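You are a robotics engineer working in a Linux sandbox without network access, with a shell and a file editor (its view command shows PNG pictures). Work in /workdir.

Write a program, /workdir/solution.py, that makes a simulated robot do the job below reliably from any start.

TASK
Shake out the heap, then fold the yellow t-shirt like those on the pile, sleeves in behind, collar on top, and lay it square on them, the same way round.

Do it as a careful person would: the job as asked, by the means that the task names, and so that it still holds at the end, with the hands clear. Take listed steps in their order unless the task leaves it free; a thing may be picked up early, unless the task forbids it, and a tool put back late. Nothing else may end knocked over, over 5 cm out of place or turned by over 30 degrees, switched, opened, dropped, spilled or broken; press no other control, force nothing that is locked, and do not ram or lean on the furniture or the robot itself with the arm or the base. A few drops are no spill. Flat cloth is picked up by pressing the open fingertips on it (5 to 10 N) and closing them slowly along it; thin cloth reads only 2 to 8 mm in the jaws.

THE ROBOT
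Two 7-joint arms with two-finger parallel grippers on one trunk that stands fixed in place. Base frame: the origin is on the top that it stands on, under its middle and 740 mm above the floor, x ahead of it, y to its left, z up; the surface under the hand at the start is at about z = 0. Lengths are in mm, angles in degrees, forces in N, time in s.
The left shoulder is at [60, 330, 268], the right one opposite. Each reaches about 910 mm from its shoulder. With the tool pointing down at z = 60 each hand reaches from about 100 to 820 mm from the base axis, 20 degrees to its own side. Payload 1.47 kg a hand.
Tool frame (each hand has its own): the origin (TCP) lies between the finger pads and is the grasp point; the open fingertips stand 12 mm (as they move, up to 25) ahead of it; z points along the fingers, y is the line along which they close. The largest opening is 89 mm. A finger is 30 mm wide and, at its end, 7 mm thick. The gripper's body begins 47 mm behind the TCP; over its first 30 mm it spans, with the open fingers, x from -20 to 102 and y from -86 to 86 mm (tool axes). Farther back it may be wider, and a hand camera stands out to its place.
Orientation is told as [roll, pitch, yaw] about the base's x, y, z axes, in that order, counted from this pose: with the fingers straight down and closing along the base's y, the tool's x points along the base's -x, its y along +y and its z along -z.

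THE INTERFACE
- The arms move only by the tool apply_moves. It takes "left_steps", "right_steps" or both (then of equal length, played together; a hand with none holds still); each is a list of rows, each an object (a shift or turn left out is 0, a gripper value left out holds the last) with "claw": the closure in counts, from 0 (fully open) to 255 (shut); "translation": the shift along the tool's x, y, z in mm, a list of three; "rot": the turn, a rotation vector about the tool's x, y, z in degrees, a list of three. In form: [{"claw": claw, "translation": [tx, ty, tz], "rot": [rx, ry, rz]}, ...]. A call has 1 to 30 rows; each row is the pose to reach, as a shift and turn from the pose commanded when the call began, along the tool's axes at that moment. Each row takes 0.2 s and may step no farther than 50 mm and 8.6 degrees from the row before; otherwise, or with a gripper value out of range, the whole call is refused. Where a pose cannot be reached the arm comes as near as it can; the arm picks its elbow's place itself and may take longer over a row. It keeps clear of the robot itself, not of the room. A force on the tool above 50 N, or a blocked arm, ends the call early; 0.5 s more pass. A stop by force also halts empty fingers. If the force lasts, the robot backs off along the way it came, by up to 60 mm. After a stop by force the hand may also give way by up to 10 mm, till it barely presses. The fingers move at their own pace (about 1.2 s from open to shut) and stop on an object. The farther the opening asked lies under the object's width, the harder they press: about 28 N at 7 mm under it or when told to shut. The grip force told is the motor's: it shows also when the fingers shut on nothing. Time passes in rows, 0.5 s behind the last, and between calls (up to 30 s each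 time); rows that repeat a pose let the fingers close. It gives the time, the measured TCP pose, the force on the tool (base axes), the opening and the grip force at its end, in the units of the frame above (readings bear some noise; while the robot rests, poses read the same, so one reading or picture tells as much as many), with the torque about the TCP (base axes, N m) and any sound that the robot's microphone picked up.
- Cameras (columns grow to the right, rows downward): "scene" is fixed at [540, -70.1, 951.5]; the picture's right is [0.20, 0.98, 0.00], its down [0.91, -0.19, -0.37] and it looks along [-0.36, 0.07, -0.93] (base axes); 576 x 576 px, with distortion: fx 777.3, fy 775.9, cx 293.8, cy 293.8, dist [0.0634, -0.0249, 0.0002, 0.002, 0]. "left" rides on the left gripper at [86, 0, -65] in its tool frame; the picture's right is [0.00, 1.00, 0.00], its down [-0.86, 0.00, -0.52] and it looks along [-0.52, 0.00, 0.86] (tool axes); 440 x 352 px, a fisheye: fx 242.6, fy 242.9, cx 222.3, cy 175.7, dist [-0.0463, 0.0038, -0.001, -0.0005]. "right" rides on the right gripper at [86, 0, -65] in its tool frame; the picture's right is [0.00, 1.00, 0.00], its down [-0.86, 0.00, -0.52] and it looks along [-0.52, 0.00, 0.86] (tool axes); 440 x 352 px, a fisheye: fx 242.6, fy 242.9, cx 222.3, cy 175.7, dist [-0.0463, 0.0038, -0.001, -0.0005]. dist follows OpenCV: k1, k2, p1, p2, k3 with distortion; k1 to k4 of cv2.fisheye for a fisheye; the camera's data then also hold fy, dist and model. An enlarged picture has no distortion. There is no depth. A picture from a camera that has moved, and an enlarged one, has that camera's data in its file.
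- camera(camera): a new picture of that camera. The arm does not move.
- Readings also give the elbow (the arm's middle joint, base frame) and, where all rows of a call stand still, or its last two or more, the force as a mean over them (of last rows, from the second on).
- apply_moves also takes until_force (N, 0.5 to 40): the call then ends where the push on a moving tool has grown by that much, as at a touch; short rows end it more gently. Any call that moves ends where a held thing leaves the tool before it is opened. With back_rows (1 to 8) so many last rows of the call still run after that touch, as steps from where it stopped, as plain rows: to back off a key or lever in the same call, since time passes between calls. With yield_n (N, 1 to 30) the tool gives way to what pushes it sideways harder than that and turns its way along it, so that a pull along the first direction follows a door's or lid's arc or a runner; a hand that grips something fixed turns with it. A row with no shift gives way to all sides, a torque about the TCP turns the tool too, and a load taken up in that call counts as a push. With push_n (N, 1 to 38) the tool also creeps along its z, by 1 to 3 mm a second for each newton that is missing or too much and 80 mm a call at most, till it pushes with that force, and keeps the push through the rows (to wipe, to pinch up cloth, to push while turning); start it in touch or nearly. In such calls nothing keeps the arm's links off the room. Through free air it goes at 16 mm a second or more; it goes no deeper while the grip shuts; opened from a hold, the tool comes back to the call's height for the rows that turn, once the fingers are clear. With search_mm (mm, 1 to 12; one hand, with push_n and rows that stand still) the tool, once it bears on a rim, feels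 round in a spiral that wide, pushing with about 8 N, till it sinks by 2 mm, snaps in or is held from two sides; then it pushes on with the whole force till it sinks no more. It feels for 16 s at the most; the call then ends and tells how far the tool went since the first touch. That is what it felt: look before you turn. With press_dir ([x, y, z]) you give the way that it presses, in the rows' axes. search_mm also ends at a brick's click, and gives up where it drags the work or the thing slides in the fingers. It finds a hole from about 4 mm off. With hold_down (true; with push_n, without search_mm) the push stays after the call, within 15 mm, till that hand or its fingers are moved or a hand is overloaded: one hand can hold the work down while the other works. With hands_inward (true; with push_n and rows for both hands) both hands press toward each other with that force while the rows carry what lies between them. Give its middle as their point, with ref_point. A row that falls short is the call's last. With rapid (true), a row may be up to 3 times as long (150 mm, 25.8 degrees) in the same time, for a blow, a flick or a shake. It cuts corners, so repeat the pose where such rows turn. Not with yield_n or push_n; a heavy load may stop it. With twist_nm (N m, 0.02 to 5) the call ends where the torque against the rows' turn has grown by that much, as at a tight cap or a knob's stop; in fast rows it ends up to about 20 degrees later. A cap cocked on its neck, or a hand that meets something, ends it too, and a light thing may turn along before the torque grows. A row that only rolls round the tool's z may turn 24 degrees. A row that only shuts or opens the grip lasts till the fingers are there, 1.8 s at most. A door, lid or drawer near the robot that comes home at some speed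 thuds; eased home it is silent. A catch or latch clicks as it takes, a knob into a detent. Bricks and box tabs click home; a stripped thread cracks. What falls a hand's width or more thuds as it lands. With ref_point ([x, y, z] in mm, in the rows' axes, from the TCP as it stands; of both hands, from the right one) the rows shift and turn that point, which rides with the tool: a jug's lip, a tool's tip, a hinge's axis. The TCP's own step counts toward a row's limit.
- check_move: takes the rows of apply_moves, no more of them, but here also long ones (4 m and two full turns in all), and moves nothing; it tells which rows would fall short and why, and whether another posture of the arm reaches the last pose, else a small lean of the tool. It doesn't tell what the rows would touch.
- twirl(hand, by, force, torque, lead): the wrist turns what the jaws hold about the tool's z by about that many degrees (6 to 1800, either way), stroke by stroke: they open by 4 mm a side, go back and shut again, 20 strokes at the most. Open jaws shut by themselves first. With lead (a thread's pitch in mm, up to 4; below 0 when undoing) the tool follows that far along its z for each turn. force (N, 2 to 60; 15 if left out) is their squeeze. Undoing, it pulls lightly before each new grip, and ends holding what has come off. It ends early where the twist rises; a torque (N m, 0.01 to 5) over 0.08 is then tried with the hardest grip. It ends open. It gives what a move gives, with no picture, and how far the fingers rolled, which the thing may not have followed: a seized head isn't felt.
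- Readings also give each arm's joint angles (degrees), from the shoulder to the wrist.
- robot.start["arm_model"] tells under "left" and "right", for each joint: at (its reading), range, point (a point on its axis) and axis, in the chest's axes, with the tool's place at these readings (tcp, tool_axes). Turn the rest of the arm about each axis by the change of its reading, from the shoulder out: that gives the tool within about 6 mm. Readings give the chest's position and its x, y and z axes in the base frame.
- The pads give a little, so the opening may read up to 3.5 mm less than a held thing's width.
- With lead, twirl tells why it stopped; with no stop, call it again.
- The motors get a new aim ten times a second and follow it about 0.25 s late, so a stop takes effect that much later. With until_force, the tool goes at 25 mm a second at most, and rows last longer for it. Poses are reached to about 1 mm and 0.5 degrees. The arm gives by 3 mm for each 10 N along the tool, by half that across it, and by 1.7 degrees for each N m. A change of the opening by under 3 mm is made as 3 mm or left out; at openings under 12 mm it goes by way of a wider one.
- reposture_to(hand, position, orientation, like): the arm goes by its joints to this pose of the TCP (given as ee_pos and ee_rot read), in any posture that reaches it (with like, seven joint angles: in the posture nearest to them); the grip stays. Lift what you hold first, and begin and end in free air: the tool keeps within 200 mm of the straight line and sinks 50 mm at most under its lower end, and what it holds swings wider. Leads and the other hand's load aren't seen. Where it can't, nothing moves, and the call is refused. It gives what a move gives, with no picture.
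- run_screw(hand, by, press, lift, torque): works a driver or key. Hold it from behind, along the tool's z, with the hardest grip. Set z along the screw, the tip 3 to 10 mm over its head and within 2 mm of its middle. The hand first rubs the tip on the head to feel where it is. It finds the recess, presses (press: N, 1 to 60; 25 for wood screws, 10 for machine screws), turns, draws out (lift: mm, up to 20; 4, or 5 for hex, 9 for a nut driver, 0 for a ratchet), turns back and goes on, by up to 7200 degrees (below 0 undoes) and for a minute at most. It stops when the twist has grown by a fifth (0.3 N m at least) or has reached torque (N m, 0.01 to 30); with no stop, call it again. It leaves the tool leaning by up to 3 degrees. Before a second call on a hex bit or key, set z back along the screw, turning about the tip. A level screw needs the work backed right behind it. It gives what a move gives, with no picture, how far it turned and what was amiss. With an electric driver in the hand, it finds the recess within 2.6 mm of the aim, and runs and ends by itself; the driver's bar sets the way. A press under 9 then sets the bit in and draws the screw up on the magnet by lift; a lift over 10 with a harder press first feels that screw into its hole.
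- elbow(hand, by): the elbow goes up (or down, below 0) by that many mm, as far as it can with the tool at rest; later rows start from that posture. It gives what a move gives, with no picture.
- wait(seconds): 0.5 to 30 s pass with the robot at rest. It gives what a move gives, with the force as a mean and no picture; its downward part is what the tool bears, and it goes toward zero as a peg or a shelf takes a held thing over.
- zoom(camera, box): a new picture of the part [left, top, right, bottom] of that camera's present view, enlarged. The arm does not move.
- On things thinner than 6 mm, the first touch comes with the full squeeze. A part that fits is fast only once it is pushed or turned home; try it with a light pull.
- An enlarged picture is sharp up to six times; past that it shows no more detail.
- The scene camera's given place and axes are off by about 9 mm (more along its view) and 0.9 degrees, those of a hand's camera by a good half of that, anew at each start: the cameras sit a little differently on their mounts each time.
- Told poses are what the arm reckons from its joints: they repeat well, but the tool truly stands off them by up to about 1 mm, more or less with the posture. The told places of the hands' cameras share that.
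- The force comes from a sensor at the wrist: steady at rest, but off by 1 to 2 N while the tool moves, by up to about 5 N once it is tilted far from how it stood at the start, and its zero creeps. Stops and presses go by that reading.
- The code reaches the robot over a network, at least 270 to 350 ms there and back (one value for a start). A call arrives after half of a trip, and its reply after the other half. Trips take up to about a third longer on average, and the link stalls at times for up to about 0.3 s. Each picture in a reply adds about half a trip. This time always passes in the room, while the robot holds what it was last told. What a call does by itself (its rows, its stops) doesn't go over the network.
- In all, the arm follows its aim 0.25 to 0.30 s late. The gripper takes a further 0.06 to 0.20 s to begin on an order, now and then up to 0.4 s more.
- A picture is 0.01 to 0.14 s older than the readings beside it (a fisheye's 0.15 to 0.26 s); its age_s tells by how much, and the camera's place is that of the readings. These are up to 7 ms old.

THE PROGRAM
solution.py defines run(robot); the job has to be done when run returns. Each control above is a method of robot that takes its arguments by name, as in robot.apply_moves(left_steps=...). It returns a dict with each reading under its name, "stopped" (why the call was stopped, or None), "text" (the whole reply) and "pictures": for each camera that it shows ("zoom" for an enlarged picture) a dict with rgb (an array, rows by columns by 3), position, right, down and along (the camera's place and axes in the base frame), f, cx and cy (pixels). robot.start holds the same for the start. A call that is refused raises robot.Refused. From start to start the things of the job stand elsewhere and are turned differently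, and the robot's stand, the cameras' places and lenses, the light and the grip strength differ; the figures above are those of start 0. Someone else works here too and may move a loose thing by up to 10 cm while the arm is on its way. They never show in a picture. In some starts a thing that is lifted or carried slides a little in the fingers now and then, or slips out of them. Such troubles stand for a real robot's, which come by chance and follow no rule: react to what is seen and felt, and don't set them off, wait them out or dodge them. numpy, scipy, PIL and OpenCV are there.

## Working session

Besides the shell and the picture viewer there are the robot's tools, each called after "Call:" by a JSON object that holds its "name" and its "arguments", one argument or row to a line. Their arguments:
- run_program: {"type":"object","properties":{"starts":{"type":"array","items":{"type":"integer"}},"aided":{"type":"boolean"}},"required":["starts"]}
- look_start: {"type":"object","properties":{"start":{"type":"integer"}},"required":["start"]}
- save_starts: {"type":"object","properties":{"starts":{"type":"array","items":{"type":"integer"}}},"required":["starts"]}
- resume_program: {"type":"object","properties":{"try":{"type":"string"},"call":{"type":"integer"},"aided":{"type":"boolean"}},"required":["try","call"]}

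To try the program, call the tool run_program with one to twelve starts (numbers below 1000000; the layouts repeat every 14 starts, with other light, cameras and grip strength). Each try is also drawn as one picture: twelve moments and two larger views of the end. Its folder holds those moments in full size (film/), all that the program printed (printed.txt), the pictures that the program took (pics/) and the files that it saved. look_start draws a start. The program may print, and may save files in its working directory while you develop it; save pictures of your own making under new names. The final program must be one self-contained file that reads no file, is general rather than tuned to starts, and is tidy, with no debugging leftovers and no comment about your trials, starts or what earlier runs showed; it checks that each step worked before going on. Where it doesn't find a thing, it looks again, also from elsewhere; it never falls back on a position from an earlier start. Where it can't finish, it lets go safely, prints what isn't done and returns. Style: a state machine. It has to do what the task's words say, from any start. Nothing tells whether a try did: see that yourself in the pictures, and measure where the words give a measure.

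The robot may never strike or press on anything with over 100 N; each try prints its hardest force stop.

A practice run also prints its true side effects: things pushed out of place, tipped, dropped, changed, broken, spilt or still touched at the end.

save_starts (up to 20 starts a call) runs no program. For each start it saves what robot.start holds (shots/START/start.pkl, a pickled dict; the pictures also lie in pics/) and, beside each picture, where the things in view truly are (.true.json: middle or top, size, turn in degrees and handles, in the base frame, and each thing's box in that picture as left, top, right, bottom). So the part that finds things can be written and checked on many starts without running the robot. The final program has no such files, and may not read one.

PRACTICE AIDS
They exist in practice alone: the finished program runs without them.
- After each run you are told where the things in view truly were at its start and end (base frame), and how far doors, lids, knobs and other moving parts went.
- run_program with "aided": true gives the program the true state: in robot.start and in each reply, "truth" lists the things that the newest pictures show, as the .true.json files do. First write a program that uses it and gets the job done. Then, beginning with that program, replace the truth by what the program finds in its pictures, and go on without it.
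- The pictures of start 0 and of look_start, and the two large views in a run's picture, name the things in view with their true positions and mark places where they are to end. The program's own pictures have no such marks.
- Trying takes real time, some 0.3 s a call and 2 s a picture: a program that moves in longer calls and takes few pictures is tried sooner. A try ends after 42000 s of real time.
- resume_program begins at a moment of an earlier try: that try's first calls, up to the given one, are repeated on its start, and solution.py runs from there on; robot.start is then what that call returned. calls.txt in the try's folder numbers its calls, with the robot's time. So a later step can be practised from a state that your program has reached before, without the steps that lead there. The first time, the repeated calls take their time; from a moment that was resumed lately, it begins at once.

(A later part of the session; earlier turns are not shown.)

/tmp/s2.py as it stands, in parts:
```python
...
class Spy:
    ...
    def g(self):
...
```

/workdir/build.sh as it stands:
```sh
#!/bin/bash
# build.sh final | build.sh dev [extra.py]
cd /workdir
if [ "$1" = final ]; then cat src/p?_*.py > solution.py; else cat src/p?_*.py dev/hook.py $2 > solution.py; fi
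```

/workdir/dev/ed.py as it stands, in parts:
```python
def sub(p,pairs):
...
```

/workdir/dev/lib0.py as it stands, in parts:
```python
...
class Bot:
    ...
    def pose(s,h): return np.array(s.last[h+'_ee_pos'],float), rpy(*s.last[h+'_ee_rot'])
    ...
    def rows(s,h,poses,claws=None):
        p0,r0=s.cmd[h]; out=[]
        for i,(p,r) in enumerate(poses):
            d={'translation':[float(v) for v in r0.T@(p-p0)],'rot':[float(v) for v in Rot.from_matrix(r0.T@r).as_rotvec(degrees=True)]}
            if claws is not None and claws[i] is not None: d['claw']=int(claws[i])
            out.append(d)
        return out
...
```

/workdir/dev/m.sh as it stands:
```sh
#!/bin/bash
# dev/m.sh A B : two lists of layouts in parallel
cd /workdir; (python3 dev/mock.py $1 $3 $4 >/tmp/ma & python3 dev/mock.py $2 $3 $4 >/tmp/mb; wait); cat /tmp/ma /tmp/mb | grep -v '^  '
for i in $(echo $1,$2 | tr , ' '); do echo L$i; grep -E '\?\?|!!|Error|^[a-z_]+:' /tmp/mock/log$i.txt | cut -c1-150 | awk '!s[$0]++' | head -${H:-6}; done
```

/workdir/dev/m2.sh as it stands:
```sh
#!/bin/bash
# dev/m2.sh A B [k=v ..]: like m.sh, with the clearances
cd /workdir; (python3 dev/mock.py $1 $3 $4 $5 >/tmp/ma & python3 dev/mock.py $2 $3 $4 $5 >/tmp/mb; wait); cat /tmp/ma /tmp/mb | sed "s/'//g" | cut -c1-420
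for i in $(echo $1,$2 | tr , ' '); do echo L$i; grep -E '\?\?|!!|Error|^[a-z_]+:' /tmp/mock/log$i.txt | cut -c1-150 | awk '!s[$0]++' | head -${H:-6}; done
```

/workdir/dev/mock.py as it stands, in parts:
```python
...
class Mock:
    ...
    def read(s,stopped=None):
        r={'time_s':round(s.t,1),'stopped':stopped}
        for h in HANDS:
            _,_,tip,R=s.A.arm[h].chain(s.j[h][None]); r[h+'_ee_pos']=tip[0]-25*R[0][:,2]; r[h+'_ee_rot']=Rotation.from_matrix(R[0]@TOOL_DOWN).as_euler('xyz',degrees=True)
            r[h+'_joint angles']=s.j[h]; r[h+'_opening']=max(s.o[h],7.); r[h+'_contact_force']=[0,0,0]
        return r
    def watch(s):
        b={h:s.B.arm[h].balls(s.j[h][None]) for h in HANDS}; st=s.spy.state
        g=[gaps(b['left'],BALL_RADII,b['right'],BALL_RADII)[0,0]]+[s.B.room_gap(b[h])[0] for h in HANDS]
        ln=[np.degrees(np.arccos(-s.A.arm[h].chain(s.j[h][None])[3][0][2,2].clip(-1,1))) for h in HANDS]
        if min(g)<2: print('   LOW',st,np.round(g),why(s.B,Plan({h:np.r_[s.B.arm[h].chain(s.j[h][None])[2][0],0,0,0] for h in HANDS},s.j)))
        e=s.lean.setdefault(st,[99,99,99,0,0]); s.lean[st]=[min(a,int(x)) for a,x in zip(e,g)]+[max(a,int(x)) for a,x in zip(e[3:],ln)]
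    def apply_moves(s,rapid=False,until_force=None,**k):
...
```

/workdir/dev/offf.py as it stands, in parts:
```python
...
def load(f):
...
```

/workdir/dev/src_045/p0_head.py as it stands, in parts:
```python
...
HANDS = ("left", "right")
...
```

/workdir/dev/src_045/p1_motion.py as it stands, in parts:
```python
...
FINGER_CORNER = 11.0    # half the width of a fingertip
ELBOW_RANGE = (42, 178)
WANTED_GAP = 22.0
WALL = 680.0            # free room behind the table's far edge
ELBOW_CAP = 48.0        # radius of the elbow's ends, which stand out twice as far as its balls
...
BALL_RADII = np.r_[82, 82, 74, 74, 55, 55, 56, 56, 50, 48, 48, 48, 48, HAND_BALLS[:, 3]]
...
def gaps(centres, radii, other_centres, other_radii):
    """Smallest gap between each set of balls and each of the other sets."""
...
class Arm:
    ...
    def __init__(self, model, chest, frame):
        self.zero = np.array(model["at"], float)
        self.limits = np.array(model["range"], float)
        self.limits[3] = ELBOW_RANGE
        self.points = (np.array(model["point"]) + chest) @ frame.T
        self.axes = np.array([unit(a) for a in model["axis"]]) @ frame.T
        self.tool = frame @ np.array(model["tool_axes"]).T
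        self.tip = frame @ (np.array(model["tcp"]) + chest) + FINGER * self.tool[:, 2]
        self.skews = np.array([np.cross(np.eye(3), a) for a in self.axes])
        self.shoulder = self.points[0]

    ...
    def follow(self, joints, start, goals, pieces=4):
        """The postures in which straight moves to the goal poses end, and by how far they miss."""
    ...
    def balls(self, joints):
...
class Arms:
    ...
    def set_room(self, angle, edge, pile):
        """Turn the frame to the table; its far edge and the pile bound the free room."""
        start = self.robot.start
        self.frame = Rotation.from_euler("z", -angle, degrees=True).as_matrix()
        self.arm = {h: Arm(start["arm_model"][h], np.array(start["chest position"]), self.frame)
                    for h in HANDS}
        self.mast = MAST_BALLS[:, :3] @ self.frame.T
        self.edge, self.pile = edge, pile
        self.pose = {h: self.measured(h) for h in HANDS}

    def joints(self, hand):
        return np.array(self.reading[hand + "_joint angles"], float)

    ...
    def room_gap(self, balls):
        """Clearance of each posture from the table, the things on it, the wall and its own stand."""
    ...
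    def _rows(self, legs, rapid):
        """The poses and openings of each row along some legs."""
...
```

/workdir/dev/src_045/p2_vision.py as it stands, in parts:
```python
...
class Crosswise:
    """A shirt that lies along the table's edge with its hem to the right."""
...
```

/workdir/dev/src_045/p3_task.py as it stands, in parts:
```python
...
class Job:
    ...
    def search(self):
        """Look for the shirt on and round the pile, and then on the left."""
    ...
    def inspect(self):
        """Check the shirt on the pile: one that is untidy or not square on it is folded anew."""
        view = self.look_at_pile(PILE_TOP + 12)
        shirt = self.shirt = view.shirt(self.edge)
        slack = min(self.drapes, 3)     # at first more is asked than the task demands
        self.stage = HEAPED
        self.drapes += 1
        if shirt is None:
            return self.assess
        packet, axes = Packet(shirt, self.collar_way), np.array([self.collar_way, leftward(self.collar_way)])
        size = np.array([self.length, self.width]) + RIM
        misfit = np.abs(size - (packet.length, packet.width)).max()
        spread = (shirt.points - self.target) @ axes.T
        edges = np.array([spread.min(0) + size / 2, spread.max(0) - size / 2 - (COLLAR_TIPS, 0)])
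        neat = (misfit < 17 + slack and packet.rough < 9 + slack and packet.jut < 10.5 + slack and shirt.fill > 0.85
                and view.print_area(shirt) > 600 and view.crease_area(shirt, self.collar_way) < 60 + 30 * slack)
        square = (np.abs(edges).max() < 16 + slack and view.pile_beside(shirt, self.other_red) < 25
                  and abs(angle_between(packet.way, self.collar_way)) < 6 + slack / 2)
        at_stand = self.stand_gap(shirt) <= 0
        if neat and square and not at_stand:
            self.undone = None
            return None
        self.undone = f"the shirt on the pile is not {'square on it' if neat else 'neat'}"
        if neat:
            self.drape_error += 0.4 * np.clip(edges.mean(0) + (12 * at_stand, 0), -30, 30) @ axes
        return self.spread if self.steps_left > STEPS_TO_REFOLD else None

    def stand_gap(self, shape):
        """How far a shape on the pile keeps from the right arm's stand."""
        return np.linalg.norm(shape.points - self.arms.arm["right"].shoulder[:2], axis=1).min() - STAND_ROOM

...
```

```bash
cd /workdir && python3 - <<'EOF'
s=open('dev/mock.py').read()
s=s.replace("e=s.lean.setdefault(st,[99,99,99,0,0]); s.lean[st]=[min(a,int(x)) for a,x in zip(e,g)]+[max(a,int(x)) for a,x in zip(e[3:],ln)]","e=s.lean.setdefault(st,[99,99,99,99,99]); s.lean[st]=[min(a,int(x)) for a,x in zip(e,g+[s.j[h][5] for h in HANDS])]")
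open('dev/mock.py','w').write(s)
EOF
nproc; ./build.sh dev; time DX=-24 DY=-12 H=2 N=22 dev/m2.sh 0f,7,1,3,6 4,8f,10,11,12
```

```text
2
0f cpu 55 sim 291 survey spread shake_out take_edge shake_out take_slee lay_and_f turn_over lay_and_f fold_far_ fold_in_h carry short 40  pat inspect spread let_go | Not done: the shirt is not folded and laid on the pile.
     {survey: [99, 40, 12, 66, 82], assess: [31, 23, 20, 64, 47], spread: [85, 19, 21, 32, 33], shake_ou: [89, 23, 18, 53, 43], take_edg: [99, 16, 33, 36, 30], take_sle: [12, 46, 19, 22, 67], lay_and_: [99, 16, 19, 38, 40], turn_ove: [99, 12, 26, 22, 32], fold_far: [88, 36, -2, 20, -4], fold_in_: [4, 13, 32, 36, 37], carry: [14, 20, 10, 26, 56], pat: [43, 68, 19, 34, 36], inspect: [99, 85, 17, 99, 63], let_go: [48, 6
7 cpu 47 sim 292 survey spread shake_out take_edge shake_out take_slee lay_and_f turn_over lay_and_f fold_far_ fold_in_h carry short 40  pat inspect spread let_go | Not done: the shirt is not folded and laid on the pile.
     {survey: [99, 99, 27, 61, 76], assess: [11, 28, 26, 48, 57], spread: [10, 31, 21, 10, 35], shake_ou: [99, 31, 15, 40, 39], take_edg: [99, 45, 45, 24, 20], take_sle: [16, 40, 39, 0, 62], lay_and_: [91, 27, 30, 40, 39], turn_ove: [99, 45, 45, 25, 22], fold_far: [87, 45, 25, 12, 22], fold_in_: [15, 17, 33, 43, 53], carry: [9, 11, 11, 14, 34], pat: [44, 56, 20, 30, 33], inspect: [99, 99, 21, 91, 68], let_go: [47, 88
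1 cpu 54 sim 289 survey spread shake_out take_edge shake_out take_slee lay_and_f turn_over lay_and_f fold_far_ fold_in_h carry short 40  pat inspect spread let_go | Not done: the shirt is not folded and laid on the pile.
     {survey: [99, 99, 20, 68, 67], assess: [9, 31, 19, 45, 57], spread: [68, 44, 20, 44, 25], shake_ou: [99, 35, 21, 38, 39], take_edg: [99, 45, 45, 27, 21], take_sle: [11, 34, 20, 14, 65], lay_and_: [99, 31, 22, 40, 38], turn_ove: [99, 45, 45, 27, 23], fold_far: [99, 42, 23, 10, 18], fold_in_: [16, 36, 41, 39, 51], carry: [14, 41, 17, 19, 44], pat: [87, 60, 22, 32, 33], inspect: [99, 99, 20, 87, 76], let_go: [94, 7
3 cpu 55 sim 281 survey spread shake_out take_edge shake_out take_slee lay_and_f turn_over lay_and_f fold_far_ fold_in_h carry short 40  pat inspect spread let_go | Not done: the shirt is not folded and laid on the pile.
     {survey: [99, 99, 24, 63, 65], assess: [15, 18, 19, 47, 47], spread: [99, 44, 23, 28, 20], shake_ou: [99, 21, 17, 40, 37], take_edg: [99, 45, 45, 25, 23], take_sle: [13, 29, 24, 40, 59], lay_and_: [99, 17, 43, 39, 36], turn_ove: [99, 45, 45, 25, 24], fold_far: [99, 29, 28, 10, 11], fold_in_: [11, 30, 16, 44, 36], carry: [15, 19, 9, 15, 46], pat: [53, 99, 25, 63, 32], inspect: [99, 99, 19, 84, 72], let_go: [94, 4
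6 cpu 52 sim 277 survey spread shake_out take_edge shake_out take_slee lay_and_f turn_over lay_and_f fold_far_ fold_in_h carry short 40  pat inspect spread let_go | Not done: the shirt is not folded and laid on the pile.
     {survey: [99, 99, 17, 68, 67], assess: [9, 31, 23, 45, 56], spread: [46, 44, 24, 35, 25], shake_ou: [99, 34, 17, 38, 39], take_edg: [99, 45, 45, 26, 21], take_sle: [13, 34, 22, 31, 65], lay_and_: [99, 35, 20, 38, 38], turn_ove: [99, 45, 45, 26, 23], fold_far: [99, 37, 23, 9, 17], fold_in_: [15, 36, 33, 41, 55], carry: [18, 46, 17, 18, 44], pat: [67, 79, 19, 40, 33], inspect: [99, 99, 12, 86, 74], let_go: [94, 77
4 cpu 54 sim 279 survey spread shake_out take_edge shake_out take_slee lay_and_f turn_over lay_and_f fold_far_ fold_in_h carry short 40  pat inspect spread let_go | Not done: the shirt is not folded and laid on the pile.
     {survey: [99, 99, 28, 63, 65], assess: [15, 19, 21, 48, 48], spread: [99, 44, 22, 28, 20], shake_ou: [99, 18, 18, 40, 37], take_edg: [99, 45, 45, 25, 23], take_sle: [12, 31, 20, 40, 59], lay_and_: [99, 15, 35, 39, 36], turn_ove: [99, 45, 45, 25, 24], fold_far: [99, 32, 19, 18, 12], fold_in_: [11, 30, 20, 59, 35], carry: [16, 15, 11, 15, 46], pat: [43, 99, 24, 48, 32], inspect: [99, 99, 21, 84, 72], let_go: [94, 
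8f cpu 53 sim 311 survey spread shake_out take_edge shake_out take_slee lay_and_f turn_over lay_and_f fold_far_ fold_in_h carry short 40  pat inspect spread let_go | Not done: the shirt is not folded and laid on the pile.
     {survey: [99, 99, 22, 61, 76], assess: [11, 13, 22, 48, 62], spread: [51, 44, 21, 41, 29], shake_ou: [99, 25, 14, 39, 39], take_edg: [99, 45, 45, 23, 20], take_sle: [19, 45, 26, 40, 62], lay_and_: [91, 27, 32, 40, 39], turn_ove: [99, 45, 45, 24, 22], fold_far: [99, 25, 21, 12, 22], fold_in_: [15, 17, 33, 43, 54], carry: [14, 17, 17, 4, 30], pat: [39, 21, 24, 26, 33], inspect: [99, 99, 36, 86, 60], let_go: [87, 8
10 cpu 51 sim 275 survey spread shake_out take_edge shake_out take_slee lay_and_f turn_over lay_and_f fold_far_ fold_in_h carry short 40  pat inspect spread let_go | Not done: the shirt is not folded and laid on the pile.
     {survey: [99, 99, 36, 63, 65], assess: [15, 19, 28, 47, 44], spread: [99, 44, 23, 25, 20], shake_ou: [99, 18, 22, 40, 37], take_edg: [99, 45, 45, 25, 23], take_sle: [13, 29, 20, 40, 59], lay_and_: [99, 19, 39, 39, 36], turn_ove: [99, 45, 45, 25, 24], fold_far: [95, 29, 36, 10, 13], fold_in_: [11, 30, 20, 43, 38], carry: [14, 21, 9, 16, 46], pat: [53, 99, 25, 63, 32], inspect: [99, 99, 29, 84, 69], let_go: [94, 4
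11 cpu 51 sim 293 survey spread shake_out take_edge shake_out take_slee lay_and_f turn_over lay_and_f fold_far_ fold_in_h carry short 40  pat inspect spread let_go | Not done: the shirt is not folded and laid on the pile.
     {survey: [99, 99, 27, 61, 76], assess: [11, 28, 28, 48, 60], spread: [12, 39, 20, 12, 34], shake_ou: [99, 31, 17, 40, 39], take_edg: [99, 45, 45, 23, 20], take_sle: [16, 40, 38, -1, 62], lay_and_: [90, 27, 30, 40, 39], turn_ove: [99, 45, 45, 25, 22], fold_far: [99, 26, 35, 12, 21], fold_in_: [15, 18, 33, 43, 53], carry: [13, 17, 16, 10, 31], pat: [57, 50, 26, 28, 33], inspect: [99, 99, 48, 93, 59], let_go: [84, 
12 cpu 53 sim 244 survey spread shake_out take_edge shake_out take_slee lay_and_f turn_over lay_and_f turn_over lay_and_f turn_over lay_and_f fold_far_ fold_in_h let_go | Not done: the shirt is not folded and laid on the pile.
     {survey: [99, 99, 22, 63, 65], assess: [99, 18, 19, 48, 51], spread: [99, 44, 25, 28, 20], shake_ou: [99, 18, 17, 40, 37], take_edg: [99, 45, 45, 25, 23], take_sle: [12, 28, 21, 40, 58], lay_and_: [99, 14, 19, 39, 36], turn_ove: [99, 45, 45, 25, 24], fold_far: [96, 27, 29, 17, 13], fold_in_: [11, 30, 20, 53, 35], let_go: [17, 92, 99, 74, 59]}
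L0f
   ?? best between -10 (22,17) leg 0 L[276, -251, 193, -8, -32, 247] R[190, -276, 140, -16, 0, 180]
   ?? best between -14 (21,17) leg 0 L[276, -251, 193, -24, -24, 112] R[190, -276, 140, -16, 0, 180]
L7
L1
   ?? best left joint -68 (7,192) leg 11 L[443, 140, 440, -8, -32, 360] R[443, -190, 440, 0, 0, 285]
   ?? best padded -1 (12,20) leg 6 L[376, -161, 0, 0, -8, 90] R[190, -137, 140, -8, 0, 360]
L3
L6
L4
L8f
   ?? best between -7 (21,1) leg 0 L[164, -309, 110, -9, -39, 77] R[424, -637, 330, 0, 0, 180]
   ?? best between -5 (22,1) leg 0 L[164, -309, 110, -10, -43, 257] R[424, -637, 330, 0, 0, 180]
L10
L11
L12
real	4m22.964s
user	8m36.944s
sys	0m2.548s
```

```bash
cd /workdir && cat > dev/offall.py <<'EOF'
"python3 dev/offall.py RUNDIRS : replan the state after every assess view, row by row"
import sys,re; sys.path.insert(0,'/workdir/dev')
from offf import *
ONLY=os.environ.get('ST','').split(',')
class Done(Exception): pass
def kin2(j):
    A=j.arms; j.rows=[]
    def move(legs,**k):
        for poses,jaws in A._rows(legs,k.get('rapid')):
            for h,p in poses.items():
                A.reading[h+'_joint angles']=A.arm[h].follow(A.joints(h),A.pose[h],p[None],3)[0][0]; A.pose[h]=p
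            b=[A.arm[h].balls(A.joints(h)[None]) for h in HANDS]
            j.rows.append([gaps(b[0],BALL_RADII,b[1],BALL_RADII)[0,0]]+[A.room_gap(x)[0] for x in b]+[A.joints(h)[5] for h in HANDS])
    A.move=move; A.reaches=lambda l:True
for r in sys.argv[1:]:
    L=open(r+'/log.txt').read().split('\n'); last=None; todo=[]
    for l in L:
        m=re.search(r'pic (v\d+_\w+)',l)
        if m: last=m.group(1)
        if l.startswith('== ') and last and last.endswith('assess'): todo.append((last,l[3:])); last=None
    for n,st in todo:
        if st not in('spread','take_edge','turn_over','fold_far_side','fold_cuff','fold_in_half','carry') or (ONLY[0] and st not in ONLY): continue
        j,v=load(f'{r}/{n}.pkl'); kin2(j); note=''
        if st not in('spread','take_edge','carry'): j.lay=Crosswise(j.shirt,j.width,st=='fold_in_half')
        def see(*a):
            if st=='spread': raise Done
            return v
        j.note_pile=j.look_at_pile=j.stand_back=lambda *a:None; j.see=see; p=j.pinch; G=[]
        j.pinch=lambda g:(G.append(g and {h[0]:(*x.spot.round().astype(int).tolist(),round(x.yaw),int(x.lean)) for h,x in g.items()}),p(g))
        try: note=getattr(j,st)().__name__
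        except Done: pass
        except Setback as e: note='SETBACK '+str(e)
        print(r[5:],'L%d'%(int(r.split('start')[1])%14),n[:3],st,np.min(j.rows,0).astype(int).tolist() if j.rows else None,G,note,flush=True)
EOF
ls -d runs/04[34]_* | wc -l; R=($(ls -d runs/044_*)); (timeout 560 python3 dev/offall.py ${R[@]:0:6} > /tmp/oa0.txt 2>&1 & timeout 560 python3 dev/offall.py ${R[@]:6} > /tmp/ob0.txt 2>&1; wait); wc -l /tmp/o?0.txt; cat /tmp/o?0.txt | python3 -c "
import sys,re
for l in sys.stdin:
    m=re.search(r'\[(-?\d+), (-?\d+), (-?\d+), (-?\d+), (-?\d+)\]',l)
    if not m or min(map(int,m.groups()[:3]))<6 or min(map(int,m.groups()[3:]))<9: print(l.rstrip()[:200])
"; tail -n2 /tmp/o?0.txt
```

```text
24
   87 /tmp/oa0.txt
   85 /tmp/ob0.txt
  172 total
044_start295 L1 v09 fold_far_side [130, 33, 26, 9, 8] [{'l': (497, 126, 178, 30), 'r': (419, -233, 268, 30)}] assess
044_start300 L6 v21 fold_far_side [132, 40, 24, 10, 8] [{'l': (493, 127, 179, 30), 'r': (416, -232, 269, 30)}] assess
044_start301 L7 v24 turn_over None [] take_edge
044_start302 L8 v10 carry [15, 10, 15, 8, 34] [{'l': (149, 51, 152, 30), 'r': (312, 61, 184, 30)}] pat
044_start303 L9 v11 fold_far_side [128, 36, 28, 12, 7] [{'l': (483, 133, 180, 30), 'r': (422, -225, 270, 30)}] assess
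044_start305 L11 v28 fold_in_half [18, 5, 28, 41, 54] [{'l': (163, -209, 183, 15), 'r': (311, -198, 183, 15)}] assess
044_start307 L13 v08 fold_far_side [138, 45, 29, 10, 8] [{'l': (499, 117, 178, 30), 'r': (424, -238, 268, 30)}] assess
044_start308 L0 v18 fold_far_side [112, 29, 8, 21, -3] [{'l': (398, -49, 171, 30), 'r': (270, -375, 261, 30)}] assess
044_start308 L0 v19 fold_in_half [6, 8, 2, 48, 40] [{'l': (205, -357, 172, 30), 'r': (61, -325, 172, 30)}] assess
044_start308 L0 v20 carry [23, 5, 10, 34, 51] [{'l': (79, -89, 173, 30), 'r': (240, -108, 173, 30)}] pat
044_start322 L0 v06 take_edge [55, 4, 20, 56, 27] [{'l': (173, 96, -81, 30), 'r': (230, -256, 279, 30)}] shake_out
044_start322 L0 v13 take_edge [91, 4, 36, 43, 32] [{'l': (114, 90, 192, 30), 'r': (272, -152, 214, 30)}] shake_out
044_start322 L0 v14 take_edge [66, 5, 30, 44, 30] [{'l': (109, 89, 124, 30), 'r': (261, -220, 304, 30)}] shake_out
044_start322 L0 v29 fold_far_side [115, 19, 3, 21, -4] [{'l': (389, -37, 172, 30), 'r': (272, -372, 262, 30)}] assess
044_start322 L0 v31 fold_cuff [163, 4, 70, 65, 81] [{'l': (242, 77, -87, 30)}] assess
044_start322 L0 v32 turn_over [138, 2, 19, 45, 27] [{'l': (212, 59, 183, 30), 'r': (221, -368, 273, 30)}] lay_and_fold_near_side
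044_start336 L0 v17 fold_far_side [165, 21, -10, 21, -21] [{'l': (397, -37, 172, 30), 'r': (278, -370, 82, 30)}] assess
044_start336 L0 v19 carry [23, -1, 10, 30, 57] [{'l': (72, -80, 175, 30), 'r': (233, -95, 175, 30)}] pat
==> /tmp/oa0.txt <==
044_start303 L9 v12 fold_in_half [15, 18, 42, 40, 47] [{'l': (202, -219, 184, 30), 'r': (354, -217, 184, 30)}] assess
044_start303 L9 v13 carry [17, 33, 15, 19, 43] [{'l': (180, 33, 179, 30), 'r': (335, 48, 185, 30)}] pat

==> /tmp/ob0.txt <==
044_start336 L0 v26 take_edge [105, 44, 17, 22, 40] [{'l': (318, -151, 99, 30), 'r': (105, -305, 152, 30)}] shake_out
044_start336 L0 v27 take_edge [76, 13, 39, 47, 32] [{'l': (215, 55, 15, 30), 'r': (292, -237, 195, 30)}] shake_out
```

```bash
cd /workdir && python3 - <<'EOF'
exec(open('dev/ed.py').read())
sub('p1_motion.py',[("ELBOW_RANGE = (42, 178)\n","ELBOW_RANGE = (42, 178)\nWRIST_BEND = 3.0        # the least bend of a wrist: a straight one makes the whole arm swing\n"),
("        self.limits[3] = ELBOW_RANGE\n","        self.limits[3], self.limits[5, 0] = ELBOW_RANGE, WRIST_BEND\n")])
import pickle
for s in range(14):
    d=pickle.load(open(f'shots/{s}/start.pkl','rb')); print(s,[round(d[h+'_joint angles'][5]) for h in('left','right')],end='; ')
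print(d['arm_model']['left']['range'])
EOF
ls shots | tr '\n' ' '; V=2 python3 dev/offf.py fold_far_side runs/045_start378:286 | tail -27; ST=fold_far_side python3 dev/offall.py runs/044_start{308,322,336,350} $(ls -d runs/043_* | awk -F start '$2%14==0')
```

```text
0 [78, 90]; 1 [75, 79]; 2 [68, 73]; 3 [102, 94]; 4 [75, 85]; 5 [74, 81]; 6 [80, 96]; 7 [86, 74]; 8 [74, 83]; 9 [69, 87]; 10 [76, 95]; 11 [74, 88]; 12 [86, 77]; 13 [86, 85]; [[-175.0, 175.0], [-116.0, 118.0], [-175.0, 175.0], [-3.0, 181.0], [-175.0, 175.0], [-95.0, 178.0], [-175.0, 175.0]]
0 1 10 11 112 113 114 115 116 118 119 12 120 122 123 124 125 126 13 140 154 168 182 196 2 210 224 230 238 252 266 28 280 3 4 42 5 56 6 7 70 8 84 9 98     22 [ 291. -369.   -0.   -0.   -0.  262.] [ 20.  24.  14. 124. -10.  33. -86.] [474. 177. 177.]
    23 [ 290. -369.   -0.   -0.   -0.  262.] [ 20.  24.  14. 124. -10.  33. -86.] [474. 177. 176.]
  rows 23 right wall [185, 171, 161, 152, 145, 141, 137, 136, 136, 137, 140, 158, 178, 182, 185, 189, 189, 186, 182, 179, 177, 177, 177]
    1 [ 287. -368.   11.    0.    0.  262.] [ 20.  22.  14. 125.  -9.  35. -87.] [472. 169. 175.]
    2 [ 285. -368.   21.    0.    0.  262.] [ 19.  20.  15. 125.  -9.  36. -87.] [471. 162. 173.]
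    3 [ 282. -367.   32.    0.    0.  262.] [ 19.  18.  15. 126.  -8.  37. -88.] [471. 154. 173.]
    4 [ 272. -365.   38.    0.    0.  262.] [ 18.  16.  16. 128.  -7.  37. -88.] [474. 145. 173.]
    5 [ 263. -363.   43.    0.    0.  262.] [ 18.  14.  16. 130.  -6.  37. -89.] [479. 136. 174.]
    6 [ 254. -362.   48.    0.    0.  262.] [ 18.  12.  16. 132.  -5.  37. -89.] [487. 126. 171.]
    7 [ 244. -360.   54.    0.    0.  262.] [ 17.   9.  17. 134.  -4.  38. -90.] [496. 116. 157.]
    8 [ 236. -358.   52.    2.   -1.  262.] [ 17.   7.  17. 137.  -4.  34. -90.] [501. 107. 144.]
    9 [ 227. -356.   50.    3.   -1.  262.] [ 17.   5.  17. 141.  -4.  31. -89.] [507.  97. 132.]
    10 [ 219. -354.   48.    5.   -2.  262.] [ 18.   3.  17. 145.  -4.  27. -89.] [513.  88. 122.]
    11 [ 210. -353.   47.    7.   -3.  262.] [ 18.   1.  17. 148.  -5.  24. -89.] [517.  79. 114.]
    12 [ 206. -352.   38.    9.   -4.  262.] [ 18.   1.  17. 151.  -8.  19. -86.] [505.  79. 112.]
    13 [ 202. -351.   30.   11.   -5.  262.] [ 17.   1.  16. 154. -13.  13. -81.] [488.  80. 110.]
    14 [ 199. -350.   22.   13.   -6.  262.] [ 17.   2.  14. 156. -24.   8. -72.] [466.  81. 109.]
    15 [ 199. -350.   25.   13.   -6.  262.] [ 17.   1.  15. 157. -22.   8. -74.] [469.  79. 109.]
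    16 [ 199. -350.   25.   13.   -6.  262.] [ 17.   1.  15. 157. -22.   8. -74.] [469.  79. 109.]
    17 [ 199. -350.   25.   13.   -6.  262.] [ 17.   1.  15. 157. -22.   8. -74.] [469.  79. 109.]
    18 [ 186. -348.   32.    9.   -6.  262.] [ 18.  -1.  16. 156. -14.  15. -80.] [465.  69. 107.]
    19 [ 173. -345.   38.    5.   -6.  262.] [ 19.  -4.  16. 155. -10.  23. -82.] [460.  61. 105.]
    20 [ 173. -345.   64.   -2.   -4.  262.] [ 20.  -4.  16. 147.  -5.  38. -87.] [490.  58. 105.]
    21 [ 172. -345.   91.   -9.   -2.  262.] [ 20.  -2.  16. 138.  -3.  52. -89.] [513.  66. 105.]
    22 [ 171. -345.  117.  -16.    0.  262.] [ 20.   1.  16. 129.  -3.  66. -90.] [528.  82. 105.]
  rows 22 right wall [169, 161, 154, 145, 135, 126, 116, 106, 97, 88, 79, 78, 79, 81, 78, 78, 78, 68, 60, 58, 66, 82]
  -> assess {'left': 432, 'right': 58} gap 104
044_start308 L0 v18 fold_far_side [112, 29, 13, 21, 8] [{'l': (398, -49, 171, 30), 'r': (270, -375, 261, 30)}] assess
044_start322 L0 v29 fold_far_side [114, 19, 12, 21, 8] [{'l': (389, -37, 172, 30), 'r': (272, -372, 262, 30)}] assess
044_start336 L0 v17 fold_far_side [113, 21, 7, 21, 7] [{'l': (397, -37, 172, 30), 'r': (278, -370, 262, 30)}] assess
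044_start336 L0 v35 fold_far_side [116, 12, 14, 22, 10] [{'l': (397, -25, 174, 30), 'r': (290, -371, 264, 30)}] assess
044_start350 L0 v11 fold_far_side [110, 34, 13, 21, 8] [{'l': (398, -53, 170, 30), 'r': (274, -376, 260, 30)}] assess
043_start210 L0 v32 fold_far_side None [] turn_over
043_start210 L0 v33 fold_far_side None [] turn_over
043_start238 L0 v19 fold_far_side [113, 3, 12, 23, 13] [{'l': (398, -11, 173, 30), 'r': (328, -393, 263, 30)}] assess
043_start294 L0 v23 fold_far_side None [] turn_over
043_start294 L0 v24 fold_far_side None [] turn_over
043_start294 L0 v25 fold_far_side None [] turn_over
```

```bash
cd /workdir && python3 dev/fin.py runs/045_start314; cat runs/045_start314/printed.txt; LAST=1 python3 dev/fin.py runs/045_*; grep -l "STAND_ROOM" dev/src_0*/p3_task.py; grep -h "STAND_ROOM =" dev/src_0*/p3_task.py
```

```text
314 L6   147 pile 261 -439 247x216 gap   9 shirt  -2| misfit   5  -6 ang -0.2| fold -10 collar  -9 sides   3  -3 | jut  3 rough  3 fill 0.91 crease    0 red  3
314 L6   307 pile 248 -430 247x216 gap  -9 shirt -16| misfit   4 -15 ang  3.2| fold  -6 collar -12 sides   9   1 | jut  4 rough  2 fill 0.91 crease    0 red  3
314 L6   394 pile 248 -428 247x215 gap  -9 shirt  -1| misfit  -7  -3 ang  2.0| fold -12 collar -23 sides   6   9 | jut  5 rough  4 fill 0.91 crease    4 red  3
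314 L6   523 pile 248 -428 247x215 gap -10 shirt -13| misfit  -5  12 ang  0.2| fold  -1 collar -10 sides  -0  12 | jut  7 rough  3 fill 0.89 crease    0 red  3
314 L6   610 pile 248 -428 247x216 gap  -9 shirt  -4| misfit  -3  -1 ang  6.9| fold -13 collar -18 sides  -7  12 | jut  4 rough  2 fill 0.90 crease   97 red  3
314 L6   848 pile 247 -430 247x215 gap  -9 shirt  -5| misfit  -4  -5 ang -1.9| fold -12 collar -17 sides  -4 -11 | jut  7 rough  7 fill 0.88 crease    0 red  3
spread: the right hand holds no cloth
take_sleeve: the collar is not seen
take_edge: the left hand holds no cloth
take_edge: the left hand holds no cloth
take_edge: the left hand holds no cloth
spread: the right hand holds no cloth
take_edge: the left hand holds no cloth
Not done: the shirt on the pile is not square on it.
310 L2   127 pile 276 -438 247x213 gap  23 shirt   8| misfit  -4  16 ang  2.3| fold   3 collar  -5 sides  -3  15 | jut 10 rough  7 fill 0.87 crease    0 red  3
311 L3   349 pile 280 -332 246x213 gap  12 shirt   4| misfit  -3   1 ang -2.3| fold   0 collar  -9 sides  -9  -3 | jut  6 rough  5 fill 0.91 crease    0 red  3
312 L4   279 pile 288 -332 242x214 gap  17 shirt   1| misfit  -2 -16 ang  2.1| fold   4 collar  -1 sides   3 -11 | jut  3 rough  6 fill 0.90 crease    0 red  3
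313 L5   147 pile 274 -444 246x216 gap  20 shirt  12| misfit   1   0 ang -1.5| fold  -8 collar -10 sides  -3  -0 | jut  3 rough  2 fill 0.92 crease    0 red  3
314 L6   848 pile 247 -430 247x215 gap  -9 shirt  -5| misfit  -4  -5 ang -1.9| fold -12 collar -17 sides  -4 -11 | jut  7 rough  7 fill 0.88 crease    0 red  3
315 survey looked again
315 L7   272 pile 170 -571 246x218 gap  51 shirt  49| misfit  -1  -2 ang  0.6| fold  -3 collar  -8 sides   2  -0 | jut  4 rough  4 fill 0.90 crease    2 red  3
316 L8   145 pile 197 -584 246x214 gap  63 shirt  52| misfit  -7  -5 ang -1.5| fold  -2 collar -11 sides   0  -6 | jut  5 rough  6 fill 0.90 crease   14 red  3
318 L10  129 pile 298 -335 246x215 gap  31 shirt  20| misfit  -4   0 ang  3.7| fold   3 collar  -6 sides  -2   8 | jut  4 rough  4 fill 0.92 crease    0 red  3
319 L11  147 pile 217 -578 244x215 gap  68 shirt  60| misfit  -6 -12 ang -1.7| fold   4 collar  -3 sides   2  -7 | jut  3 rough  3 fill 0.92 crease   20 red  3
320 L12  238 pile 319 -342 247x216 gap  48 shirt  51| misfit  -6  12 ang  3.3| fold   0 collar  -8 sides  -7   7 | jut  5 rough  3 fill 0.89 crease   40 red  3
364 L0   273 pile 148 -529 246x216 gap 190 shirt 191| misfit  -3 -11 ang -0.4| fold  -8 collar -14 sides   8  -3 | jut  4 rough  6 fill 0.90 crease    0 red  3
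378 L0   315 pile 146 -529 250x220 gap 185 shirt 170| misfit  -4  11 ang  2.1| fold   6 collar  -1 sides  -1  11 | jut  7 rough  4 fill 0.89 crease   20 red  3
dev/src_043/p3_task.py
dev/src_044/p3_task.py
dev/src_045/p3_task.py
STAND_ROOM = 101.0              # the least distance of the shirt's outline from the axis of an arm's stand
STAND_ROOM = 101.0              # the least distance of the shirt's outline from the axis of an arm's stand
STAND_ROOM = 101.0              # the least distance of the shirt's outline from the axis of an arm's stand
```

```bash
cd /workdir && python3 - <<'EOF'
exec(open('dev/ed.py').read())
sub('p3_task.py',[("at_stand = self.stand_gap(shirt) <= 0\n","at_stand = self.stand_gap(shirt) <= -2 * slack\n")])
EOF
./build.sh dev; time DX=-24 DY=-12 H=4 N=22 dev/m2.sh 0f,7,1,3 11,8f,6,10
```

```text
0f cpu 65 sim 287 survey spread shake_out take_edge shake_out take_slee lay_and_f turn_over lay_and_f fold_far_ fold_in_h carry short 40  pat inspect spread let_go | Not done: the shirt is not folded and laid on the pile.
     {survey: [99, 40, 12, 66, 82], assess: [31, 23, 20, 64, 47], spread: [85, 19, 21, 32, 33], shake_ou: [89, 23, 18, 53, 43], take_edg: [99, 16, 33, 36, 30], take_sle: [12, 46, 19, 22, 67], lay_and_: [99, 16, 19, 38, 40], turn_ove: [99, 12, 26, 22, 32], fold_far: [99, 36, 15, 20, 7], fold_in_: [4, 13, 32, 36, 37], carry: [14, 20, 10, 26, 56], pat: [43, 68, 19, 34, 36], inspect: [99, 85, 17, 99, 63], let_go: [48, 60
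7 cpu 70 sim 295 survey spread shake_out take_edge shake_out take_slee lay_and_f turn_over lay_and_f fold_far_ fold_in_h carry short 40  pat inspect spread let_go | Not done: the shirt is not folded and laid on the pile.
     {survey: [99, 99, 27, 61, 76], assess: [11, 28, 26, 48, 60], spread: [10, 31, 21, 10, 35], shake_ou: [99, 31, 15, 40, 39], take_edg: [99, 45, 45, 24, 20], take_sle: [16, 46, 26, 45, 62], lay_and_: [91, 27, 32, 39, 39], turn_ove: [99, 45, 45, 24, 22], fold_far: [99, 26, 40, 12, 21], fold_in_: [13, 17, 33, 43, 54], carry: [10, 11, 11, 14, 34], pat: [46, 58, 24, 30, 33], inspect: [99, 99, 23, 91, 70], let_go: [47, 
1 cpu 51 sim 289 survey spread shake_out take_edge shake_out take_slee lay_and_f turn_over lay_and_f fold_far_ fold_in_h carry short 40  pat inspect spread let_go | Not done: the shirt is not folded and laid on the pile.
     {survey: [99, 99, 20, 68, 67], assess: [9, 31, 19, 45, 57], spread: [68, 44, 20, 44, 25], shake_ou: [99, 35, 21, 38, 39], take_edg: [99, 45, 45, 27, 21], take_sle: [11, 34, 20, 14, 65], lay_and_: [99, 31, 22, 40, 38], turn_ove: [99, 45, 45, 27, 23], fold_far: [99, 42, 23, 10, 18], fold_in_: [16, 36, 41, 39, 51], carry: [14, 41, 17, 19, 44], pat: [87, 60, 22, 32, 33], inspect: [99, 99, 20, 87, 76], let_go: [94, 7
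3 cpu 54 sim 281 survey spread shake_out take_edge shake_out take_slee lay_and_f turn_over lay_and_f fold_far_ fold_in_h carry short 40  pat inspect spread let_go | Not done: the shirt is not folded and laid on the pile.
     {survey: [99, 99, 24, 63, 65], assess: [15, 18, 19, 47, 47], spread: [99, 44, 23, 28, 20], shake_ou: [99, 21, 17, 40, 37], take_edg: [99, 45, 45, 25, 23], take_sle: [13, 29, 24, 40, 59], lay_and_: [99, 17, 43, 39, 36], turn_ove: [99, 45, 45, 25, 24], fold_far: [99, 29, 28, 10, 11], fold_in_: [11, 30, 16, 44, 36], carry: [15, 19, 9, 15, 46], pat: [53, 99, 25, 63, 32], inspect: [99, 99, 19, 84, 72], let_go: [94, 4
11 cpu 64 sim 296 survey spread shake_out take_edge shake_out take_slee lay_and_f turn_over lay_and_f fold_far_ fold_in_h carry short 40  pat inspect spread let_go | Not done: the shirt is not folded and laid on the pile.
     {survey: [99, 99, 27, 61, 76], assess: [11, 28, 28, 48, 59], spread: [12, 39, 20, 12, 34], shake_ou: [99, 31, 17, 40, 39], take_edg: [99, 45, 45, 23, 20], take_sle: [16, 46, 26, 45, 62], lay_and_: [90, 27, 33, 39, 39], turn_ove: [99, 45, 45, 24, 22], fold_far: [99, 27, 42, 12, 21], fold_in_: [13, 18, 33, 43, 54], carry: [13, 17, 16, 10, 30], pat: [60, 51, 26, 28, 33], inspect: [99, 99, 32, 93, 60], let_go: [84, 
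8f cpu 73 sim 311 survey spread shake_out take_edge shake_out take_slee lay_and_f turn_over lay_and_f fold_far_ fold_in_h carry short 40  pat inspect spread let_go | Not done: the shirt is not folded and laid on the pile.
     {survey: [99, 99, 22, 61, 76], assess: [11, 27, 22, 48, 62], spread: [49, 44, 21, 41, 29], shake_ou: [99, 25, 14, 39, 39], take_edg: [99, 45, 45, 23, 20], take_sle: [19, 45, 26, 40, 62], lay_and_: [91, 27, 32, 40, 39], turn_ove: [99, 45, 45, 24, 22], fold_far: [99, 25, 21, 12, 22], fold_in_: [15, 17, 33, 43, 54], carry: [14, 15, 17, 9, 30], pat: [35, 32, 24, 23, 33], inspect: [99, 99, 34, 95, 60], let_go: [86, 8
6 cpu 49 sim 277 survey spread shake_out take_edge shake_out take_slee lay_and_f turn_over lay_and_f fold_far_ fold_in_h carry short 40  pat inspect spread let_go | Not done: the shirt is not folded and laid on the pile.
     {survey: [99, 99, 17, 68, 67], assess: [9, 31, 23, 45, 56], spread: [46, 44, 24, 35, 25], shake_ou: [99, 34, 17, 38, 39], take_edg: [99, 45, 45, 26, 21], take_sle: [13, 34, 22, 31, 65], lay_and_: [99, 35, 20, 38, 38], turn_ove: [99, 45, 45, 26, 23], fold_far: [99, 37, 23, 9, 17], fold_in_: [15, 36, 33, 41, 55], carry: [18, 46, 17, 18, 44], pat: [67, 79, 19, 40, 33], inspect: [99, 99, 12, 86, 74], let_go: [94, 77
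10 cpu 53 sim 275 survey spread shake_out take_edge shake_out take_slee lay_and_f turn_over lay_and_f fold_far_ fold_in_h carry short 40  pat inspect spread let_go | Not done: the shirt is not folded and laid on the pile.
     {survey: [99, 99, 36, 63, 65], assess: [15, 19, 28, 47, 44], spread: [99, 44, 23, 25, 20], shake_ou: [99, 18, 22, 40, 37], take_edg: [99, 45, 45, 25, 23], take_sle: [13, 29, 20, 40, 59], lay_and_: [99, 19, 39, 39, 36], turn_ove: [99, 45, 45, 25, 24], fold_far: [95, 29, 36, 10, 13], fold_in_: [11, 30, 20, 43, 38], carry: [14, 21, 9, 16, 46], pat: [53, 99, 25, 63, 32], inspect: [99, 99, 29, 84, 69], let_go: [94, 4
L0f
   ?? best between -10 (22,17) leg 0 L[276, -251, 193, -8, -32, 247] R[190, -276, 140, -16, 0, 180]
   ?? best between -14 (21,17) leg 0 L[276, -251, 193, -24, -24, 112] R[190, -276, 140, -16, 0, 180]
   ?? best between 2 (22,22) leg 0 L[297, -300, 110, 0, -24, 270] R[145, -276, 118, -16, 16, 105]
   ?? best between 2 (21,22) leg 0 L[297, -300, 110, 0, -24, 90] R[145, -276, 118, -16, 16, 105]
L7
   ?? best padded -1 (12,16) leg 4 L[338, -161, 1, 0, -24, 270] R[190, -139, 140, 0, 0, 360]
   ?? best left joint -2 (6,2) leg 3 L[343, -161, 0, 0, -32, 90] R[190, -139, 140, 0, 0, 360]
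L1
   ?? best left joint -68 (7,192) leg 11 L[443, 140, 440, -8, -32, 360] R[443, -190, 440, 0, 0, 285]
   ?? best padded -1 (12,20) leg 6 L[376, -161, 0, 0, -8, 90] R[190, -137, 140, -8, 0, 360]
L3
L11
   ?? best padded -2 (12,16) leg 4 L[336, -162, 1, 0, -24, 270] R[190, -139, 140, 0, 0, 360]
   ?? best left joint -1 (6,2) leg 2 L[347, -162, -1, 0, -32, 90] R[190, -139, 140, 0, 0, 360]
L8f
   ?? best between -10 (22,1) leg 0 L[164, -309, 110, -8, -35, 257] R[424, -637, 330, 0, 0, 180]
   ?? best between -10 (21,1) leg 0 L[164, -309, 110, -8, -35, 77] R[424, -637, 330, 0, 0, 180]
   ?? best right own -11 (22,1) leg 0 L[424, 345, 330, 0, 0, 180] R[164, -309, 110, -12, -55, 257]
   ?? best right room -18 (0,0) leg 0 L[424, 345, 330, 0, 0, 180] R[164, -309, 110, -12, -55, 77]
L6
L10
real	4m0.321s
user	7m53.635s
sys	0m2.529s
```

```bash
cd /workdir && R=($(ls -d runs/044_*)); (timeout 570 python3 dev/offall.py ${R[@]:0:6} > /tmp/oa1.txt 2>&1 & timeout 570 python3 dev/offall.py ${R[@]:6} > /tmp/ob1.txt 2>&1; wait); wc -l /tmp/o?1.txt; diff /tmp/oa0.txt /tmp/oa1.txt | grep '^[<>]' | cut -c1-170; diff /tmp/ob0.txt /tmp/ob1.txt | grep '^[<>]' | cut -c1-170
```

```text
   87 /tmp/oa1.txt
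  100 /tmp/ob1.txt
  187 total
< 044_start308 L0 v18 fold_far_side [112, 29, 8, 21, -3] [{'l': (398, -49, 171, 30), 'r': (270, -375, 261, 30)}] assess
> 044_start308 L0 v18 fold_far_side [112, 29, 13, 21, 8] [{'l': (398, -49, 171, 30), 'r': (270, -375, 261, 30)}] assess
< 044_start322 L0 v29 fold_far_side [115, 19, 3, 21, -4] [{'l': (389, -37, 172, 30), 'r': (272, -372, 262, 30)}] assess
> 044_start322 L0 v29 fold_far_side [114, 19, 12, 21, 8] [{'l': (389, -37, 172, 30), 'r': (272, -372, 262, 30)}] assess
< 044_start336 L0 v17 fold_far_side [165, 21, -10, 21, -21] [{'l': (397, -37, 172, 30), 'r': (278, -370, 82, 30)}] assess
> 044_start336 L0 v17 fold_far_side [113, 21, 7, 21, 7] [{'l': (397, -37, 172, 30), 'r': (278, -370, 262, 30)}] assess
> 044_start336 L0 v32 turn_over [138, 18, 30, 44, 29] [{'l': (330, 26, 172, 30), 'r': (248, -346, 262, 30)}] lay_and_fold_near_side
> 044_start336 L0 v33 turn_over [138, 21, 23, 21, 31] [{'l': (388, -41, 171, 30), 'r': (269, -373, 261, 30)}] lay_and_fold_near_side
> 044_start336 L0 v34 turn_over [138, 14, 19, 22, 32] [{'l': (383, -34, 168, 30), 'r': (259, -378, 258, 30)}] lay_and_fold_near_side
> 044_start336 L0 v35 fold_far_side [116, 12, 14, 22, 10] [{'l': (397, -25, 174, 30), 'r': (290, -371, 264, 30)}] assess
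> 044_start336 L0 v36 fold_in_half [10, 19, 29, 44, 22] [{'l': (54, -341, 174, 0), 'r': (202, -348, 174, 0)}] assess
> 044_start336 L0 v37 carry [22, 2, 10, 22, 60] [{'l': (71, -76, 177, 30), 'r': (230, -84, 177, 30)}] pat
> 044_start350 L0 v02 spread [142, 25, 23, 39, 72] [{'l': (335, -359, 239, 30)}] 
> 044_start350 L0 v04 take_edge [135, 31, 27, 23, 32] [{'l': (320, -62, 161, 30), 'r': (221, -345, 161, 30)}] shake_out
> 044_start350 L0 v07 turn_over [138, 15, 40, 41, 33] [{'l': (342, 20, 174, 30), 'r': (288, -368, 264, 30)}] lay_and_fold_near_side
> 044_start350 L0 v08 turn_over [138, 20, 18, 21, 33] [{'l': (381, -41, 167, 30), 'r': (268, -375, 257, 30)}] lay_and_fold_near_side
> 044_start350 L0 v09 turn_over [138, 20, 22, 21, 31] [{'l': (370, -44, 168, 30), 'r': (265, -371, 258, 30)}] lay_and_fold_near_side
> 044_start350 L0 v10 turn_over [138, 10, 38, 22, 33] [{'l': (389, -25, 173, 30), 'r': (290, -370, 263, 30)}] lay_and_fold_near_side
> 044_start350 L0 v11 fold_far_side [110, 34, 13, 21, 8] [{'l': (398, -53, 170, 30), 'r': (274, -376, 260, 30)}] assess
> 044_start350 L0 v12 fold_in_half [5, 4, 5, 54, 45] [{'l': (219, -356, -6, 30), 'r': (61, -327, 174, 30)}] assess
> 044_start350 L0 v13 carry [22, 12, 10, 26, 58] [{'l': (77, -94, 176, 30), 'r': (242, -104, 176, 30)}] pat
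```

```bash
cd /workdir && ./build.sh final && python3 -m pyflakes solution.py; python3 -c "import solution" && rm -rf __pycache__; cp -r src dev/src_046; awk 'length>120' solution.py | wc -l
```

```text
0
python3.13: No module named pyflakes
```

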